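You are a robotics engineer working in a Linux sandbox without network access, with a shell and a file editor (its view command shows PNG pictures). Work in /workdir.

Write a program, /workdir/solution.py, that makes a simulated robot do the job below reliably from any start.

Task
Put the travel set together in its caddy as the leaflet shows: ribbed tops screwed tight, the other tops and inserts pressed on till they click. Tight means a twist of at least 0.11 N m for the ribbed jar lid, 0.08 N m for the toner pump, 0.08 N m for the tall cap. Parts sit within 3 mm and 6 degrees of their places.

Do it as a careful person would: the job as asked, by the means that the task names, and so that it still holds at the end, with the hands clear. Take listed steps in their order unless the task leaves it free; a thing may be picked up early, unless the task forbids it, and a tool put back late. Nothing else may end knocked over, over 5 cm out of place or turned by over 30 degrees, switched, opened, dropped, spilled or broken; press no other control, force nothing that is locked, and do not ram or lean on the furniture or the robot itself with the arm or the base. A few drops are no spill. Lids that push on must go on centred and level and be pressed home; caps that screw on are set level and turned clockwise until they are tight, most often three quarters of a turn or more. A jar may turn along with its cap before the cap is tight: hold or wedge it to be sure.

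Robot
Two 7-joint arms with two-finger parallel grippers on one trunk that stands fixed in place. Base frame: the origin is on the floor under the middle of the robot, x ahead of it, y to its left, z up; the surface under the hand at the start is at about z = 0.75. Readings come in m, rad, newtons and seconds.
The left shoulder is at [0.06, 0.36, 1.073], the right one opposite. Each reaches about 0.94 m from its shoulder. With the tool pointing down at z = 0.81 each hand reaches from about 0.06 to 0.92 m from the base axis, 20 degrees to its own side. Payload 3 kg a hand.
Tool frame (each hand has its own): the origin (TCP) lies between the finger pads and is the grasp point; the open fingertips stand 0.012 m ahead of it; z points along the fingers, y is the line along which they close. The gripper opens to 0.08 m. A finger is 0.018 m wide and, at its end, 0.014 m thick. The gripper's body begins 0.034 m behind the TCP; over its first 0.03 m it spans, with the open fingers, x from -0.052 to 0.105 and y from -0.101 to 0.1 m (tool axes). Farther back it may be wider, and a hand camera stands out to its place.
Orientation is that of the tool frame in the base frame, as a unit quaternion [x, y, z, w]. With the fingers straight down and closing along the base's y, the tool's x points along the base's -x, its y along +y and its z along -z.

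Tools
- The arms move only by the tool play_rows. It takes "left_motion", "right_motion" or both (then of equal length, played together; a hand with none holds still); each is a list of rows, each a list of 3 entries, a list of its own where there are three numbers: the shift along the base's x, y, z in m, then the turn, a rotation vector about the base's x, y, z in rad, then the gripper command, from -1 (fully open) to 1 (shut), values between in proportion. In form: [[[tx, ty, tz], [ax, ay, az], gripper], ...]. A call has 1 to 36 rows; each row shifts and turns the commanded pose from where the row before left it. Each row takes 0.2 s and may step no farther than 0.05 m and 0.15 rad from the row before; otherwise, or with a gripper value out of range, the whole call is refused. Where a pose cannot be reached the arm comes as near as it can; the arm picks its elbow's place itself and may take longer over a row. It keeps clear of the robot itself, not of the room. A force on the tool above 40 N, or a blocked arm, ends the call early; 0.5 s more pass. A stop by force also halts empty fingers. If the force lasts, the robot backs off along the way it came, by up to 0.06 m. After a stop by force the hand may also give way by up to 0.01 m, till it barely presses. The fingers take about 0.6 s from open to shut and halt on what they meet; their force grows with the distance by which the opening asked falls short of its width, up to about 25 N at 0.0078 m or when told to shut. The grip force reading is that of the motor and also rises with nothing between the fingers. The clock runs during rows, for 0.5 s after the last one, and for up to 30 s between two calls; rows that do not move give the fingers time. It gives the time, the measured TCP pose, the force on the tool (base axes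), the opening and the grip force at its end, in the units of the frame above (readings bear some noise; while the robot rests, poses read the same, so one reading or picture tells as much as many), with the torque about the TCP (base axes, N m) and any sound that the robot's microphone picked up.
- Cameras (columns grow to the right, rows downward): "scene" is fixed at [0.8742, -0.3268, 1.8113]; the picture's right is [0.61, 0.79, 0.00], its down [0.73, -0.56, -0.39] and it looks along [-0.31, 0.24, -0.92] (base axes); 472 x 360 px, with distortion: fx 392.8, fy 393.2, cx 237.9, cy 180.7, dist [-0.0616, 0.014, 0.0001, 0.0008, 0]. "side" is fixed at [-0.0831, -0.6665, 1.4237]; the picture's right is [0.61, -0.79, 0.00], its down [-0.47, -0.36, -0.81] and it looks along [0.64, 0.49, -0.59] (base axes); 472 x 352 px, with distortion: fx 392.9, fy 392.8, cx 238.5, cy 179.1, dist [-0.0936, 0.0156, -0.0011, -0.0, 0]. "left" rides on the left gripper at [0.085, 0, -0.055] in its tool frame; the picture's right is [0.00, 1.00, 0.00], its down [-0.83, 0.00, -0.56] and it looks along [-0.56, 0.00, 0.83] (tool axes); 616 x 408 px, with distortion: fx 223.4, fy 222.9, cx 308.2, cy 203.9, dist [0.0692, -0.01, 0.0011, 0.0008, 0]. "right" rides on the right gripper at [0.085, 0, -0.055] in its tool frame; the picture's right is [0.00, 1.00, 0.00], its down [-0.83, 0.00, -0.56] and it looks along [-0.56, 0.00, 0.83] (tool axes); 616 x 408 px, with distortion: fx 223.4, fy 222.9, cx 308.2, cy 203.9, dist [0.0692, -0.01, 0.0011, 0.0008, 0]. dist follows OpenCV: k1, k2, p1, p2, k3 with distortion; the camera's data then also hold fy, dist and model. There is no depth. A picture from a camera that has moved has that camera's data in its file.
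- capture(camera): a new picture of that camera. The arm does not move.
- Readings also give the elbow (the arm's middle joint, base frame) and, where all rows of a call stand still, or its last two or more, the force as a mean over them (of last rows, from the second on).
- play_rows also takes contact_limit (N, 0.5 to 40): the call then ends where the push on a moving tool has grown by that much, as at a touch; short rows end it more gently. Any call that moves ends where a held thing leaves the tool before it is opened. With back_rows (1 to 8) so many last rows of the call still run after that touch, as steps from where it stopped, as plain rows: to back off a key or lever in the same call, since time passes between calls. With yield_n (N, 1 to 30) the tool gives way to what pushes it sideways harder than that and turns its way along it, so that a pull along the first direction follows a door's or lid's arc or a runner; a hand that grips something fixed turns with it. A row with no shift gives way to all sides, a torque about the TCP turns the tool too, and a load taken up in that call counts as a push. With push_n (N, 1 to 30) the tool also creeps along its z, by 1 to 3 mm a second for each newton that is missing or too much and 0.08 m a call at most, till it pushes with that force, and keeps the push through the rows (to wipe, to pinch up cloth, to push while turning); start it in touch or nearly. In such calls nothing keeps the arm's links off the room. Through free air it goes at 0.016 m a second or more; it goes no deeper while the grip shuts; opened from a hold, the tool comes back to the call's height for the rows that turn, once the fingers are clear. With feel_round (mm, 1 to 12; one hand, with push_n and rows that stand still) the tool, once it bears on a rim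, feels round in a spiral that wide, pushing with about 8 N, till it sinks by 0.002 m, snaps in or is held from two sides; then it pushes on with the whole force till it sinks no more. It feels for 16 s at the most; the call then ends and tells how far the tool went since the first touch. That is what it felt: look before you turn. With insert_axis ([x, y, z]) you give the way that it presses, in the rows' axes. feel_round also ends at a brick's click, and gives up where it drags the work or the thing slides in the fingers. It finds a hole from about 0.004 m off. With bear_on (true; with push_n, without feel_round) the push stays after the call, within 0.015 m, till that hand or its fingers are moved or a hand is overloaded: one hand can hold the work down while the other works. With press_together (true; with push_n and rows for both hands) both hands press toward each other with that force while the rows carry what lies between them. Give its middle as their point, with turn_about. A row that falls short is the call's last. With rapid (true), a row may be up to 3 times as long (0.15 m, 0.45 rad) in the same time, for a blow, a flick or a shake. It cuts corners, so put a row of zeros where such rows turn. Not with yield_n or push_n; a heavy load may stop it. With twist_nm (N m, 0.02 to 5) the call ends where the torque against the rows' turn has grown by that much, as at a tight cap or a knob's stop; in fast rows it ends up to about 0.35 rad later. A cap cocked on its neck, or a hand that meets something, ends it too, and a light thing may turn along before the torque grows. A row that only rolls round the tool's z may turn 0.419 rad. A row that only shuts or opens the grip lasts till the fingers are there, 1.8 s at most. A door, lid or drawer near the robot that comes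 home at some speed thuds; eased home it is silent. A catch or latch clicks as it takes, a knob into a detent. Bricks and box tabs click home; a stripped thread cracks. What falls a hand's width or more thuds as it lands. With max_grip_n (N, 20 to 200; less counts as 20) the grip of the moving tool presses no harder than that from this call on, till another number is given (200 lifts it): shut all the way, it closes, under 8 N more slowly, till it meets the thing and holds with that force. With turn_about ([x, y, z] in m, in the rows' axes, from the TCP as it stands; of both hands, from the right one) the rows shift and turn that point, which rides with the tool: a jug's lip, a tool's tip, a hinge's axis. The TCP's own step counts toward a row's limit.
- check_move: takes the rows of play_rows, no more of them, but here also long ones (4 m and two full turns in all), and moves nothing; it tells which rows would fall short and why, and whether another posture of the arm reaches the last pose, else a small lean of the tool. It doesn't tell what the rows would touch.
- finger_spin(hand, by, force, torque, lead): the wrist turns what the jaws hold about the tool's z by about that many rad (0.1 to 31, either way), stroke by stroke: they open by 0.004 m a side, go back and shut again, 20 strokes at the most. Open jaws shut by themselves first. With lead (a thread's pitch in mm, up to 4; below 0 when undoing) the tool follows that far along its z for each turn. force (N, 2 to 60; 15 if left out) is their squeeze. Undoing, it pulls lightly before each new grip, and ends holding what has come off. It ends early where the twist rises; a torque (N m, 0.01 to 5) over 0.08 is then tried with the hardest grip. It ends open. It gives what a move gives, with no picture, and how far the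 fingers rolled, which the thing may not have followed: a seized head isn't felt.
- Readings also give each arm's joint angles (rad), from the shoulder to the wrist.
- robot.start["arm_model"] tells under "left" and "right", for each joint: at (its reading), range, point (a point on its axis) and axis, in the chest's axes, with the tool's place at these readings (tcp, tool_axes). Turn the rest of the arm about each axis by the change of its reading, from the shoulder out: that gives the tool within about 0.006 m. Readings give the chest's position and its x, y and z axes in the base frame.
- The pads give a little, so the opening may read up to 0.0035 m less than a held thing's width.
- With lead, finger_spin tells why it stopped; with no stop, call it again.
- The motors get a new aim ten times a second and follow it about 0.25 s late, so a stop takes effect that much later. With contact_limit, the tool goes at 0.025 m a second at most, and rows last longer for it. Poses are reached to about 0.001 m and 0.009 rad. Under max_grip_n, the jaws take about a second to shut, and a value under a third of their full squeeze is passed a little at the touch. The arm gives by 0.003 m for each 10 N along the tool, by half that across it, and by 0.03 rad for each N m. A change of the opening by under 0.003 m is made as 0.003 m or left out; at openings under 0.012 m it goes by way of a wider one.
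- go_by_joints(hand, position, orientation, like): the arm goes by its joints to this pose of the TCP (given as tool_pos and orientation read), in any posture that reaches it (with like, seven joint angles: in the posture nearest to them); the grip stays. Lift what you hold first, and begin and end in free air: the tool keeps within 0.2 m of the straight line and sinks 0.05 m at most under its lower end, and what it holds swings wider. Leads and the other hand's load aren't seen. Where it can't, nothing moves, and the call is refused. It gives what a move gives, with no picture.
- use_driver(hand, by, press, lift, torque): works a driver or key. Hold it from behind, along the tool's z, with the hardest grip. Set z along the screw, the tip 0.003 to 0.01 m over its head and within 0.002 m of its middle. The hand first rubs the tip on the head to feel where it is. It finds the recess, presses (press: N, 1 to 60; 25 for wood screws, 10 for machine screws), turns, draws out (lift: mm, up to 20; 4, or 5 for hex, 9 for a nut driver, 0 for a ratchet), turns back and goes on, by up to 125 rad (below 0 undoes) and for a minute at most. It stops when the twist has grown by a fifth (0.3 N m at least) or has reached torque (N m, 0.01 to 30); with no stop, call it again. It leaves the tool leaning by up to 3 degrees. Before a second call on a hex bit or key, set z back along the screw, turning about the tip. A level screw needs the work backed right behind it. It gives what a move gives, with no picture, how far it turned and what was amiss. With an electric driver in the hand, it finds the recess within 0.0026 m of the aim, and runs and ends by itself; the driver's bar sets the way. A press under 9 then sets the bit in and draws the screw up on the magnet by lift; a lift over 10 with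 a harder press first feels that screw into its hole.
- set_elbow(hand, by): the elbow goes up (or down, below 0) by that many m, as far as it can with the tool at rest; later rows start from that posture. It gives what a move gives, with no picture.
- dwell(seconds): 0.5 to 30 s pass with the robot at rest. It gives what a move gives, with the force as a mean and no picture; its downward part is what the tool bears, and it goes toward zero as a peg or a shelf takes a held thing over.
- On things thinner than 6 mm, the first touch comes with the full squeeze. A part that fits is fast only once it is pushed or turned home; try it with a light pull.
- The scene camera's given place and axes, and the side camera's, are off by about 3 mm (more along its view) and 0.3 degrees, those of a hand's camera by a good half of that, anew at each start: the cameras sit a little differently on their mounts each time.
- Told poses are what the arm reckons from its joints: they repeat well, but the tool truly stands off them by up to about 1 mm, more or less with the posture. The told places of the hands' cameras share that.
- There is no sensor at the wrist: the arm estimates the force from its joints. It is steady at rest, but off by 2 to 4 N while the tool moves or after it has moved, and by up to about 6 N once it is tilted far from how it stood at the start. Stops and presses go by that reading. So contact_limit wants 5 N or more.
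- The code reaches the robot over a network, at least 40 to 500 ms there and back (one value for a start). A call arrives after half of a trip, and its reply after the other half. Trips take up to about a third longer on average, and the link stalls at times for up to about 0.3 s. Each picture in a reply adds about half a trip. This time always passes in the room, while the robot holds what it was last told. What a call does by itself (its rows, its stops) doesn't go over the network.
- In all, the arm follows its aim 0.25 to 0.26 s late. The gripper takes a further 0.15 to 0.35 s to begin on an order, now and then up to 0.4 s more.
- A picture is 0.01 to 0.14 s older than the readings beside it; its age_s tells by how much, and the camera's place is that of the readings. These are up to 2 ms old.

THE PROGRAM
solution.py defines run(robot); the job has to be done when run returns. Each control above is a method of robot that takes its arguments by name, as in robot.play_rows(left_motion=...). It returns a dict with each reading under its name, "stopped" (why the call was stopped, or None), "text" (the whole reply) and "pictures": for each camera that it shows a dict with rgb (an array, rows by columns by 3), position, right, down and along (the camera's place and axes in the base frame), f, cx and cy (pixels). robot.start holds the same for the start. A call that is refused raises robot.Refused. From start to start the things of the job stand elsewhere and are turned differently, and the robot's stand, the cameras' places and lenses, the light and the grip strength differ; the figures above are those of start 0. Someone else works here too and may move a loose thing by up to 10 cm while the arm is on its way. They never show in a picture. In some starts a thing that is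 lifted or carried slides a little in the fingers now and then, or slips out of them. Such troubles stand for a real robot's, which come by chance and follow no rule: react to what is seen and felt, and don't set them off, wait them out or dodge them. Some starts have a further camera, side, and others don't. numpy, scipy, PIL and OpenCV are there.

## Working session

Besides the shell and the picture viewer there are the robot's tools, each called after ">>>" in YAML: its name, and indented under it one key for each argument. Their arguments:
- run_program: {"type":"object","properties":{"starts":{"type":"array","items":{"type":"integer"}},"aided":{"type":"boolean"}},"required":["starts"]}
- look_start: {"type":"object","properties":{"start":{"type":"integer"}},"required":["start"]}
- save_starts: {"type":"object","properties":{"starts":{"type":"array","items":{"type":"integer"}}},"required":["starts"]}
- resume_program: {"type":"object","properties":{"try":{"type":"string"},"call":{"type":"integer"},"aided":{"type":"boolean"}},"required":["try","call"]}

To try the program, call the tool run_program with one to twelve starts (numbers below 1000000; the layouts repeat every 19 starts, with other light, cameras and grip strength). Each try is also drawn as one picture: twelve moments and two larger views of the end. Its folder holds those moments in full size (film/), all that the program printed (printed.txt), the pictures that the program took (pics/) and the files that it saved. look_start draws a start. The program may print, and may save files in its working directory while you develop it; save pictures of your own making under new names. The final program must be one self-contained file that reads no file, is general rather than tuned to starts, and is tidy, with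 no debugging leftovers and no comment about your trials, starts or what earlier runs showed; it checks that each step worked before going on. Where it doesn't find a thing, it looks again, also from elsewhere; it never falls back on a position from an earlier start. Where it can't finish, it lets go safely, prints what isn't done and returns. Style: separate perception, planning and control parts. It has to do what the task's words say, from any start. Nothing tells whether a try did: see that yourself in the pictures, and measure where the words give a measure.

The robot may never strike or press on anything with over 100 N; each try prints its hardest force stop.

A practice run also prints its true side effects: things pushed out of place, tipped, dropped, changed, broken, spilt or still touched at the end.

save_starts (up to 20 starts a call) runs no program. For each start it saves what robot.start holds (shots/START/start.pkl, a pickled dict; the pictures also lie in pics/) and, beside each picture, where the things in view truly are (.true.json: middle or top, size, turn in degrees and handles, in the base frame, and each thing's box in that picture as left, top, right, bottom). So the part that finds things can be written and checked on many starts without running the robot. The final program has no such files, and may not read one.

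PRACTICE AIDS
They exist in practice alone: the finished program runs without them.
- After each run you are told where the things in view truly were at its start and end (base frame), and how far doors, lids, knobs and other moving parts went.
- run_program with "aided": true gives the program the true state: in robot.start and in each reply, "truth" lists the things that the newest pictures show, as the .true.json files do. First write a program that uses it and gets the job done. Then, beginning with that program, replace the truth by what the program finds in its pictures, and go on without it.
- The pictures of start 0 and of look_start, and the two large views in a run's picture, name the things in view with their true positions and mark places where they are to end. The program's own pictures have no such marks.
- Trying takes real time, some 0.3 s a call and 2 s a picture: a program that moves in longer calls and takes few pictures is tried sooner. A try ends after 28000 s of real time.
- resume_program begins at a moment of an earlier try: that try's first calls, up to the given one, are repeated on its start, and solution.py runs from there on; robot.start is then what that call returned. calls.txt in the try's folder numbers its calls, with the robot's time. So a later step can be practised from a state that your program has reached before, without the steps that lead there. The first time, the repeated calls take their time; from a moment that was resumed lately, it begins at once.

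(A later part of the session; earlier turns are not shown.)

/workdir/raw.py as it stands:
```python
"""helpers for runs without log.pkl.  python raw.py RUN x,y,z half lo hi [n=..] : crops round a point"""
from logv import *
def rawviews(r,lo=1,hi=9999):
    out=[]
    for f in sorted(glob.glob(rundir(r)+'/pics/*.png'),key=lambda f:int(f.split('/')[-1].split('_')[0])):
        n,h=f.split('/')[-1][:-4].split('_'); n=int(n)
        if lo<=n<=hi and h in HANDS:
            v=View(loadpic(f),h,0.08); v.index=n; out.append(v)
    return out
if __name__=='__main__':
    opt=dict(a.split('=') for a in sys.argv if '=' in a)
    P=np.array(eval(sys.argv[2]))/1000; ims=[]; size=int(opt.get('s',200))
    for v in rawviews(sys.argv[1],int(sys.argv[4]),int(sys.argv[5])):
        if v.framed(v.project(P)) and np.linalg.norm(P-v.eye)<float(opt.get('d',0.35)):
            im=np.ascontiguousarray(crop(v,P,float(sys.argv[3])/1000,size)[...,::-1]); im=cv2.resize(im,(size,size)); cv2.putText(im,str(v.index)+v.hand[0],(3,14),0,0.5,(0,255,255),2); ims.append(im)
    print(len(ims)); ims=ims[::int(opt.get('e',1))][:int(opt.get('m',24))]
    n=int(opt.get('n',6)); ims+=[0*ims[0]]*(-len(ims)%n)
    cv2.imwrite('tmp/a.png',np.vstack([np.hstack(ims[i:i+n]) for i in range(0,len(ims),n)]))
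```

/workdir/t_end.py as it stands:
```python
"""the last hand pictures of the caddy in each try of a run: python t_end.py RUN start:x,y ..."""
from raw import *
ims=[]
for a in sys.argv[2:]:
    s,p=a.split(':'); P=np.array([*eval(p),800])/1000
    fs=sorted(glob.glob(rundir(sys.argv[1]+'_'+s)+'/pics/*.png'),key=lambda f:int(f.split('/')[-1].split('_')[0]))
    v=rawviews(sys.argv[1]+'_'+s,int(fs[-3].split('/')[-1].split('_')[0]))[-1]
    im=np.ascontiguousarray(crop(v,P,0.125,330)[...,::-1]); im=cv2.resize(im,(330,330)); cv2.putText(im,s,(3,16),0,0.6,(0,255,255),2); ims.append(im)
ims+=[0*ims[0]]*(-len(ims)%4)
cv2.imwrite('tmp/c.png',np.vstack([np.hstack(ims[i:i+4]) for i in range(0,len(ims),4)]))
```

View /workdir/runs/044_start219/film.png

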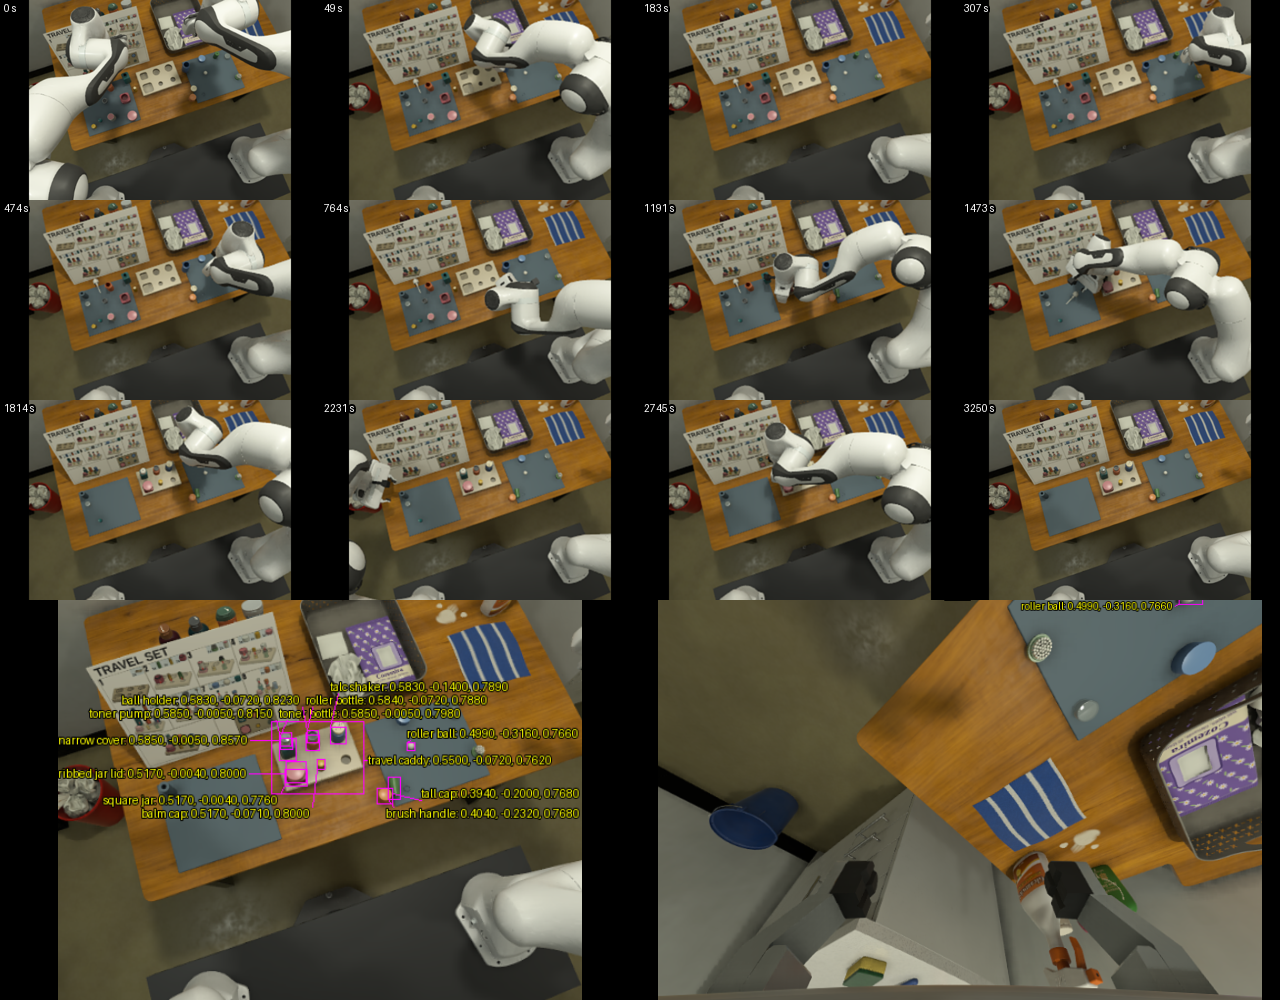

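```bash
cd /workdir; sed -n 330,560p src/d2_planner.py
```

```text
        strain, postures = self.strain(hand, tools)
        costs = costs + strain + 0.5 * np.abs(postures - posture).max(1)
        return tools[costs.argmin()] if np.isfinite(costs.min()) else None

    def rests(self, name, shun=()):
        """The places for putting a part aside, away from the points to shun: upright ones first, then lying ones."""
        if name != "toner pump":
            yield self.upright_rests(name, shun)
        elif name not in self.scene.poses or tilt_of(self.scene.poses[name]) > 30 * DEG:
            if np.isfinite(self.onward_cost(name, self.scene.socket(name, "stand"), self.seating_hands(name) or HANDS)):
                yield self.socket(name, "stand")
            if "toner bottle" in self.scene.placed:
                yield self.socket(name, "neck")
        yield self.lying_rests(name, shun)

    def relocation(self, name, shun=()):
        """A plan that puts a part aside, or None."""
        return next(filter(None, (self.transfer(name, goals) for goals in self.rests(name, shun))), None)

    def own_move(self, name):
        """If the part's seat is free, a plan that takes it there or else to a better place to start from."""
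        if not self.seating_hands(name):
            return None
        plan = self.transfer(name, self.socket(name, "seat")) if tilt_of(self.scene.poses[name]) < 26 * DEG else None
        return plan or self.relocation(name)

    def supposing(self, changes):
        """A planner for the scene with some things elsewhere, or gone where their pose is None."""
        other = copy.copy(self)
        other.scene = copy.copy(self.scene)
        other.scene.poses = {name: T for name, T in {**self.scene.poses, **changes}.items() if T is not None}
        return other

    def best_grasp_cost(self, name):
        tools, _, costs = (np.concatenate(both) for both in zip(self.grasps(name, True), self.grasps(name, False)))
        best = np.argsort(costs)[:150]
        return min((costs[best] + self.strain(hand, tools[best])[0]).min() for hand in HANDS) if len(best) else np.inf

    def free_run(self, name, way):
        """How far a part can slide in a direction until it meets a thing, a mat's edge or the table's."""
        shape, T, slabs = SHAPES[name], self.scene.poses[name], self.scene.slabs
        points, cloud = apply(inverse(T), self.scene.obstacles((name,))), apply(T, shape.sparse_cloud)
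        gap = min(shape.distance(points).min(), 5 * MM) - 2 * MM
        floor = max(floor_under(cloud, slabs).max(), cloud[:, 2].min() + 2 * MM)
        for run in np.arange(0, 0.15, 5 * MM):
            heart = apply(T, shape.heart) + run * way
            inland = cv2.pointPolygonTest(self.scene.table.astype(np.float32), heart[:2].tolist(), True)
            if (shape.distance(points - run * way @ T[:3, :3]).min() < gap or inland < shape.reach + 0.02
                    or floor_under(cloud + run * way, slabs).max() > floor):
                break
        return run - 5 * MM

    def pushers(self, name, way):
        """Tool poses that have the shut fingertips low down just behind a part, with a flat side toward it."""
        shape, T, across = SHAPES[name], self.scene.poses[name], np.cross(UP, way)
        cloud, heart, tips = apply(T, shape.cloud), apply(T, shape.heart), box_corners(gripper_boxes(0)[:2])
        behind = ((heart - cloud) @ way)[np.abs((cloud - heart) @ across) < 12 * MM].max()
        tools = []
        for yaw, lean, roll in itertools.product(range(0, 360, 90), (0, -20, 20, -40, 40), (0, -20, 20)):
            R = turn((heading(way) + yaw * DEG) * UP) @ turn([roll * DEG, 0, 0]) @ pointing_down(0, lean * DEG)
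            corners = tips @ R.T
            place = heart - (behind + SHOVE_GAP + (corners @ way).max()) * way - (corners.mean(0) @ across) * across
            floor = max(floor_under(place, self.scene.slabs[:-1], 25 * MM), cloud[:, 2].min())
            lows = np.arange(floor + 3 * MM, max(heart[2], floor + 4 * MM), 6 * MM)
            tools += [pose(R, [*place[:2], low - corners[:, 2].min()]) for low in lows]
        tools = np.array(tools)
        return tools[distance_to_boxes(cloud, tools, hull(0, standoff(name))) > 0]

    def shoves(self, name, way):
        """The plans for pushing a part ever farther in a direction, with their costs and that of a grasp after them.

        A push may fall short, so it is judged by the worse of its last two stages."""
        shape, T, tools = SHAPES[name], self.scene.poses[name], self.pushers(name, way)
        room = self.room(tools, hull(0, standoff(name)), (name,))
        costs = lean_of(tools) ** 2 + 100 * (tools[:, 2, 3] - TABLE) + crowding(room)
        before = HOPELESS
        for length in np.arange(0.015, self.free_run(name, way) - SHOVE_GAP, 0.015):
            ends, there = tools.copy(), shifted(T, length * way)
            ends[:, :3, 3] += (length + SHOVE_GAP) * way
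            fine = np.isfinite(costs) & (self.room(ends, hull(0), (name,)) > 0)
            tools, ends, costs = tools[fine], ends[fine], costs[fine]
            if not fine.any() or before < 1 and length > 0.05:
                return
            clearance = shape.distance(apply(inverse(there), self.scene.obstacles((name,)))).min()
            after = min(self.supposing({name: there}).best_grasp_cost(name), HOPELESS)
            outcome, before = (after + max(before, after)) / 2 - 300 * min(clearance, 0.03) + 15 * length, after
            for hand in HANDS:
                total = outcome + costs + self.strain(hand, tools)[0] + self.strain(hand, ends)[0] + self.distrust(name, hand)
                if np.isfinite(total.min()):
                    yield total.min(), after, Shove(name, hand, tools[total.argmin()], (length + SHOVE_GAP) * way)

    def shove(self, name, blindly=False):
        """The best plan that pushes a part to where it can be grasped, or blindly to where it has more room, or None.

        It is pushed square to its own sides if that will do, and else along those of the caddy or the basket."""
        T, poses = self.scene.poses[name], self.scene.poses
        standing = tilt_of(T) < 30 * DEG
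        apiece = 30 if standing and not SHAPES[name].square else 90
        own = heading(T[:3, 0 if standing else 2]) + np.arange(0, 360, apiece) * DEG
        for angles in (own, *(heading(poses[thing][:3, 0]) + np.arange(0, 360, 45) * DEG for thing in ("caddy", "basket"))):
            plans = [(cost, plan) for angle in angles for cost, after, plan in self.shoves(name, level(angle))
                     if blindly or after < HOPELESS]
            if plans:
                return min(plans, key=lambda plan: plan[0])[1]
        return None

    def clearing(self, name, means, places):
        """A plan that moves a part by the first of the means that can. Parts that are in the way of that go aside first."""
        blockers = self.scene.loose_near(places, name)
        without = [self.supposing(dict.fromkeys(blockers[:count])) for count in range(len(blockers) + 1)]
        for way in means:
            plan = way(self)
            if not plan and blockers and way(without[-1]):
                count = next((count for count in range(1, len(blockers)) if way(without[count])), len(blockers))
                in_turn = blockers[:count][::-1] + blockers[count:]
                plan = next(filter(None, (self.relocation(other, places) for other in in_turn)), None)
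            if plan:
                return plan
        return None

    def way_out(self, name, shun=()):
        """A plan toward getting a part out of a tight spot and away from the points to shun, or None."""
        means = (lambda planner: planner.relocation(name, shun), lambda planner: planner.shove(name))
        return self.clearing(name, means, [self.scene.poses[name][:3, 3], *shun])

    def last_resort(self, name, again):
        """A plan that lifts what hems a part in out of the caddy; if the part is tried again, also a blind shove."""
        loosened = self.supposing({})
        for unit in self.scene.liftable():
            loosened.scene.loosen(unit)
        return loosened.way_out(name) or again and self.shove(name, blindly=True)

    def next_move(self, name, again):
        """The next plan on the way to seating a part. Parts that block it, or that it would shut in, are moved first."""
        seat, place = self.scene.seat(name), self.scene.poses[name][:3, 3]
        for other in self.scene.loose_near([seat[:3, 3]], name):
            seated = self.supposing({**dict.fromkeys(set(self.scene.loose) - {other}), name: seat})
            plan = np.isinf(seated.best_grasp_cost(other)) and self.way_out(other, [seat[:3, 3]])
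            if plan:
                return plan
        means = (lambda planner: planner.own_move(name), lambda planner: planner.seating_hands(name) and planner.shove(name))
        return self.clearing(name, means, [place, seat[:3, 3]]) or self.seating_hands(name) and self.last_resort(name, again)

    def opening(self, name, tool, width, most=2 * FINGER_PLAY):
        """A finger opening for going round a part: up to so much more than its width, as far as there is room."""
        for opening in np.minimum(width + np.arange(most, FINGER_PLAY + MM, -FINGER_PLAY / 2), 0.08):
            if self.room(tool[None], hull(opening, standoff(name)), (name,))[0] > 2 * MM:
                return opening
        return min(width + FINGER_PLAY, 0.08)

    def still_fits(self, name, tool, opening):
        """Whether a grasp that has been adjusted keeps the hand off the other things."""
        return self.room(tool[None], hull(opening, standoff(name)), (name,))[0] > -MM

    def lift(self, name, T):
        """How far a part at that pose has to rise to be clear of the things round it."""
        points, shape = apply(inverse(T), self.scene.obstacles((name,))), SHAPES[name]
        points = points[np.linalg.norm(points - shape.middle, axis=1) < shape.reach + 0.1]
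        rises = np.arange(0.02, 0.1, 0.01)
        return next((rise for rise in rises if shape.distance(points - rise * T[2, :3]).min(initial=1) > 6 * MM), 0.1)

    def viewpoint(self, hand, posture, eye, target):
        """A tool pose that has the camera at about that place, with the target well in view, or None."""
        axes = np.array([pointing_down(yaw * DEG, lean * DEG) for yaw in range(0, 360, 20) for lean in range(0, 41, 10)])
        sight = unit(target - eye) @ (axes @ CAMERA_MOUNT[:3, :3])
        costs = 2 * (sight[:, 0] / 0.55) ** 4 + 2 * ((sight[:, 1] + 0.12) / 0.25) ** 4
        for height in (0, 0.04, 0.08):
            tools = np.array([pose(R, eye + height * UP - R @ CAMERA_MOUNT[:3, 3]) for R in axes[costs < 4]])
            if len(tools):
                strain, postures = self.strain(hand, tools)
                total = costs[costs < 4] + strain + np.abs(postures - posture).max(1)
                total[self.room(tools, hull(0.08)) < ROOMY] = np.inf
                if np.isfinite(total.min()):
                    return tools[total.argmin()]
        return None

    def second_view(self, hand, tool, target, boxes, bound_for=None):
        """A tool pose near the given one from which the camera sees the target from another side, or None."""
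        toward = (target - apply(tool, CAMERA_MOUNT[:3, 3])) * [1, 1, 0]
        nearer = toward * max(0.0, 1 - 0.025 / max(np.linalg.norm(toward), MM))
        best = [nearer] * bool(np.linalg.norm(nearer) > 0.045 and lean_of(tool) < 25 * DEG)
        wide, narrow = ([size * level(heading(tool[:3, 1]) + way * DEG) for way in ways]
                        for size, ways in ((0.07, (0, 180)), (0.045, (0, 180, 45, 135, 225, 315))))
        tools = np.array([shifted(tool, shift + height * UP) for shifts in (best + wide, narrow)
                          for height in (0.01, 0.04, 0.07) for shift in shifts])
        fine = np.isfinite(self.strain(hand, tools, bound_for)[0]) & (self.room(tools, boxes) > 8 * MM)
        return tools[fine.argmax()] if fine.any() else None

    def turning_range(self, hand, posture, tool, name):
        """How far a hand round a seated part can turn about the vertical, clockwise and the other way."""
        arm, boxes = self.kinematics[hand], hull(STEPS[name].width + FINGER_PLAY)
        ranges, sense = [], np.sign(arm.forward(posture)[1][0, 6, 2])
        for way in (-1, 1):
            angles = np.arange(0, max(way * sense * (limit[6] - posture[6]) for limit in (arm.low, arm.high)) - 0.3, 5 * DEG)
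            tools = np.reshape([turned_about(tool, way * angle * UP, tool[:3, 3]) for angle in angles], (-1, 4, 4))
            blocked = np.flatnonzero(self.room(tools, boxes, (name, "caddy", *self.scene.stack(name))) < MM)
            ranges.append(max(0, (blocked[0] if len(blocked) else len(angles)) - 1) * 5 * DEG)
        return ranges

    def route(self, hand, posture, start, goal, boxes, bound_for=None):
        """A way to the goal that rises no higher than it must and ends in a good posture, or None."""
        arm = self.kinematics[hand]
        (wanted,), (slack,) = arm.relaxed(goal, bound_for)
        direct = None
        for height in np.arange(max(start[2, 3], goal[2, 3]), 1.2, 0.015):
            corners = [start, self.lifted(hand, start, height), self.lifted(hand, goal, height), goal]
            if self.room(waypoints(corners[1:3], 0.015, 0.12), boxes).min() > 0.8 * ROOMY:
                postures = arm.follow(posture, corners)
                if postures is not None and self.passable(hand, postures):
                    direct = Route(corners[1:])
                    if np.abs(postures[-1] - wanted).max() < 0.6 and arm.slack(postures[-1]) > min(0.3, slack - 0.1):
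                        return direct
                break
        return (slack > 0 and self.swing_route(hand, posture, start, wanted, goal, boxes)) or direct

    def swing_route(self, hand, posture, start, wanted, goal, boxes):
        """A route that goes by the joints, high above the things, or None."""
        arm = self.kinematics[hand]
        for height in np.arange(0.94, 1.15, 0.05):
            leaving, landing = self.lifted(hand, start, height), self.lifted(hand, goal, height)
            up, down = arm.follow(posture, [start, leaving]), arm.follow(wanted, [goal, landing])
            if up is None or down is None:
                continue
            postures = np.linspace(up[-1], down[-1], 30)
            tools = np.array([raised(T, -0.02) for T in arm.tools(postures)])
            if self.room(tools, boxes).min() >= ROOMY and self.passable(hand, np.vstack([up, postures, down])):
                return Route([leaving], down[-1], [landing, goal])
        return None
```

```bash
cd /workdir && cmp solution.py tmp/final_B.py && echo same && wc solution.py && python t_end.py 44 212:492,-115 213:626,-24 214:604,-187 215:491,-11 216:562,-118 217:548,-129 218:553,-83 220:583,-79 221:631,68 222:360,-67 223:597,-122; ls runs | tail -14
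```

```text
same
  2902  19324 154516 solution.py
043_start210
043_start211
044_start212
044_start213
044_start214
044_start215
044_start216
044_start217
044_start218
044_start219
044_start220
044_start221
044_start222
044_start223
```

```bash
cd /workdir && cat runs/044_start219/printed.txt | head -60; cat t_end.py; cat raw.py; wc -l src/*.py
```

```text
Setback: the brush handle slipped out of the fingers.
Setback: the cream refill slipped out of the fingers.
Setback: the toner pump has been moved.
Setback: the fingers did not get hold of the roller ball.
Setback: the fingers did not get hold of the roller ball.
Setback: the fingers did not get hold of the roller ball.
Setback: the fingers did not get hold of the roller ball.
Setback: the roller ball has been moved.
Setback: the fingers did not get hold of the roller ball.
Setback: the roller ball has been moved.
Not done: brush handle, brush head, wide cover, talc cap, roller ball, tall cap.
"""the last hand pictures of the caddy in each try of a run: python t_end.py RUN start:x,y ..."""
from raw import *
ims=[]
for a in sys.argv[2:]:
    s,p=a.split(':'); P=np.array([*eval(p),800])/1000
    fs=sorted(glob.glob(rundir(sys.argv[1]+'_'+s)+'/pics/*.png'),key=lambda f:int(f.split('/')[-1].split('_')[0]))
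    v=rawviews(sys.argv[1]+'_'+s,int(fs[-3].split('/')[-1].split('_')[0]))[-1]
    im=np.ascontiguousarray(crop(v,P,0.125,330)[...,::-1]); im=cv2.resize(im,(330,330)); cv2.putText(im,s,(3,16),0,0.6,(0,255,255),2); ims.append(im)
ims+=[0*ims[0]]*(-len(ims)%4)
cv2.imwrite('tmp/c.png',np.vstack([np.hstack(ims[i:i+4]) for i in range(0,len(ims),4)]))
"""helpers for runs without log.pkl.  python raw.py RUN x,y,z half lo hi [n=..] : crops round a point"""
from logv import *
def rawviews(r,lo=1,hi=9999):
    out=[]
    for f in sorted(glob.glob(rundir(r)+'/pics/*.png'),key=lambda f:int(f.split('/')[-1].split('_')[0])):
        n,h=f.split('/')[-1][:-4].split('_'); n=int(n)
        if lo<=n<=hi and h in HANDS:
            v=View(loadpic(f),h,0.08); v.index=n; out.append(v)
    return out
if __name__=='__main__':
    opt=dict(a.split('=') for a in sys.argv if '=' in a)
    P=np.array(eval(sys.argv[2]))/1000; ims=[]; size=int(opt.get('s',200))
    for v in rawviews(sys.argv[1],int(sys.argv[4]),int(sys.argv[5])):
        if v.framed(v.project(P)) and np.linalg.norm(P-v.eye)<float(opt.get('d',0.35)):
            im=np.ascontiguousarray(crop(v,P,float(sys.argv[3])/1000,size)[...,::-1]); im=cv2.resize(im,(size,size)); cv2.putText(im,str(v.index)+v.hand[0],(3,14),0,0.5,(0,255,255),2); ims.append(im)
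    print(len(ims)); ims=ims[::int(opt.get('e',1))][:int(opt.get('m',24))]
    n=int(opt.get('n',6)); ims+=[0*ims[0]]*(-len(ims)%n)
    cv2.imwrite('tmp/a.png',np.vstack([np.hstack(ims[i:i+n]) for i in range(0,len(ims),n)]))
   125 src/a_geometry.py
   194 src/b1_shapes.py
    72 src/b2_parts.py
    14 src/b3_gripper.py
    27 src/b4_colours.py
    83 src/b5_job.py
   103 src/c1_camera.py
   130 src/c2_fit.py
   181 src/c3_search.py
   182 src/c4_find.py
   175 src/c5_scene.py
   190 src/c6_observer.py
   121 src/d1_kinematics.py
   559 src/d2_planner.py
   185 src/e1_arm.py
   561 src/e2_assembler.py
  2902 total
```

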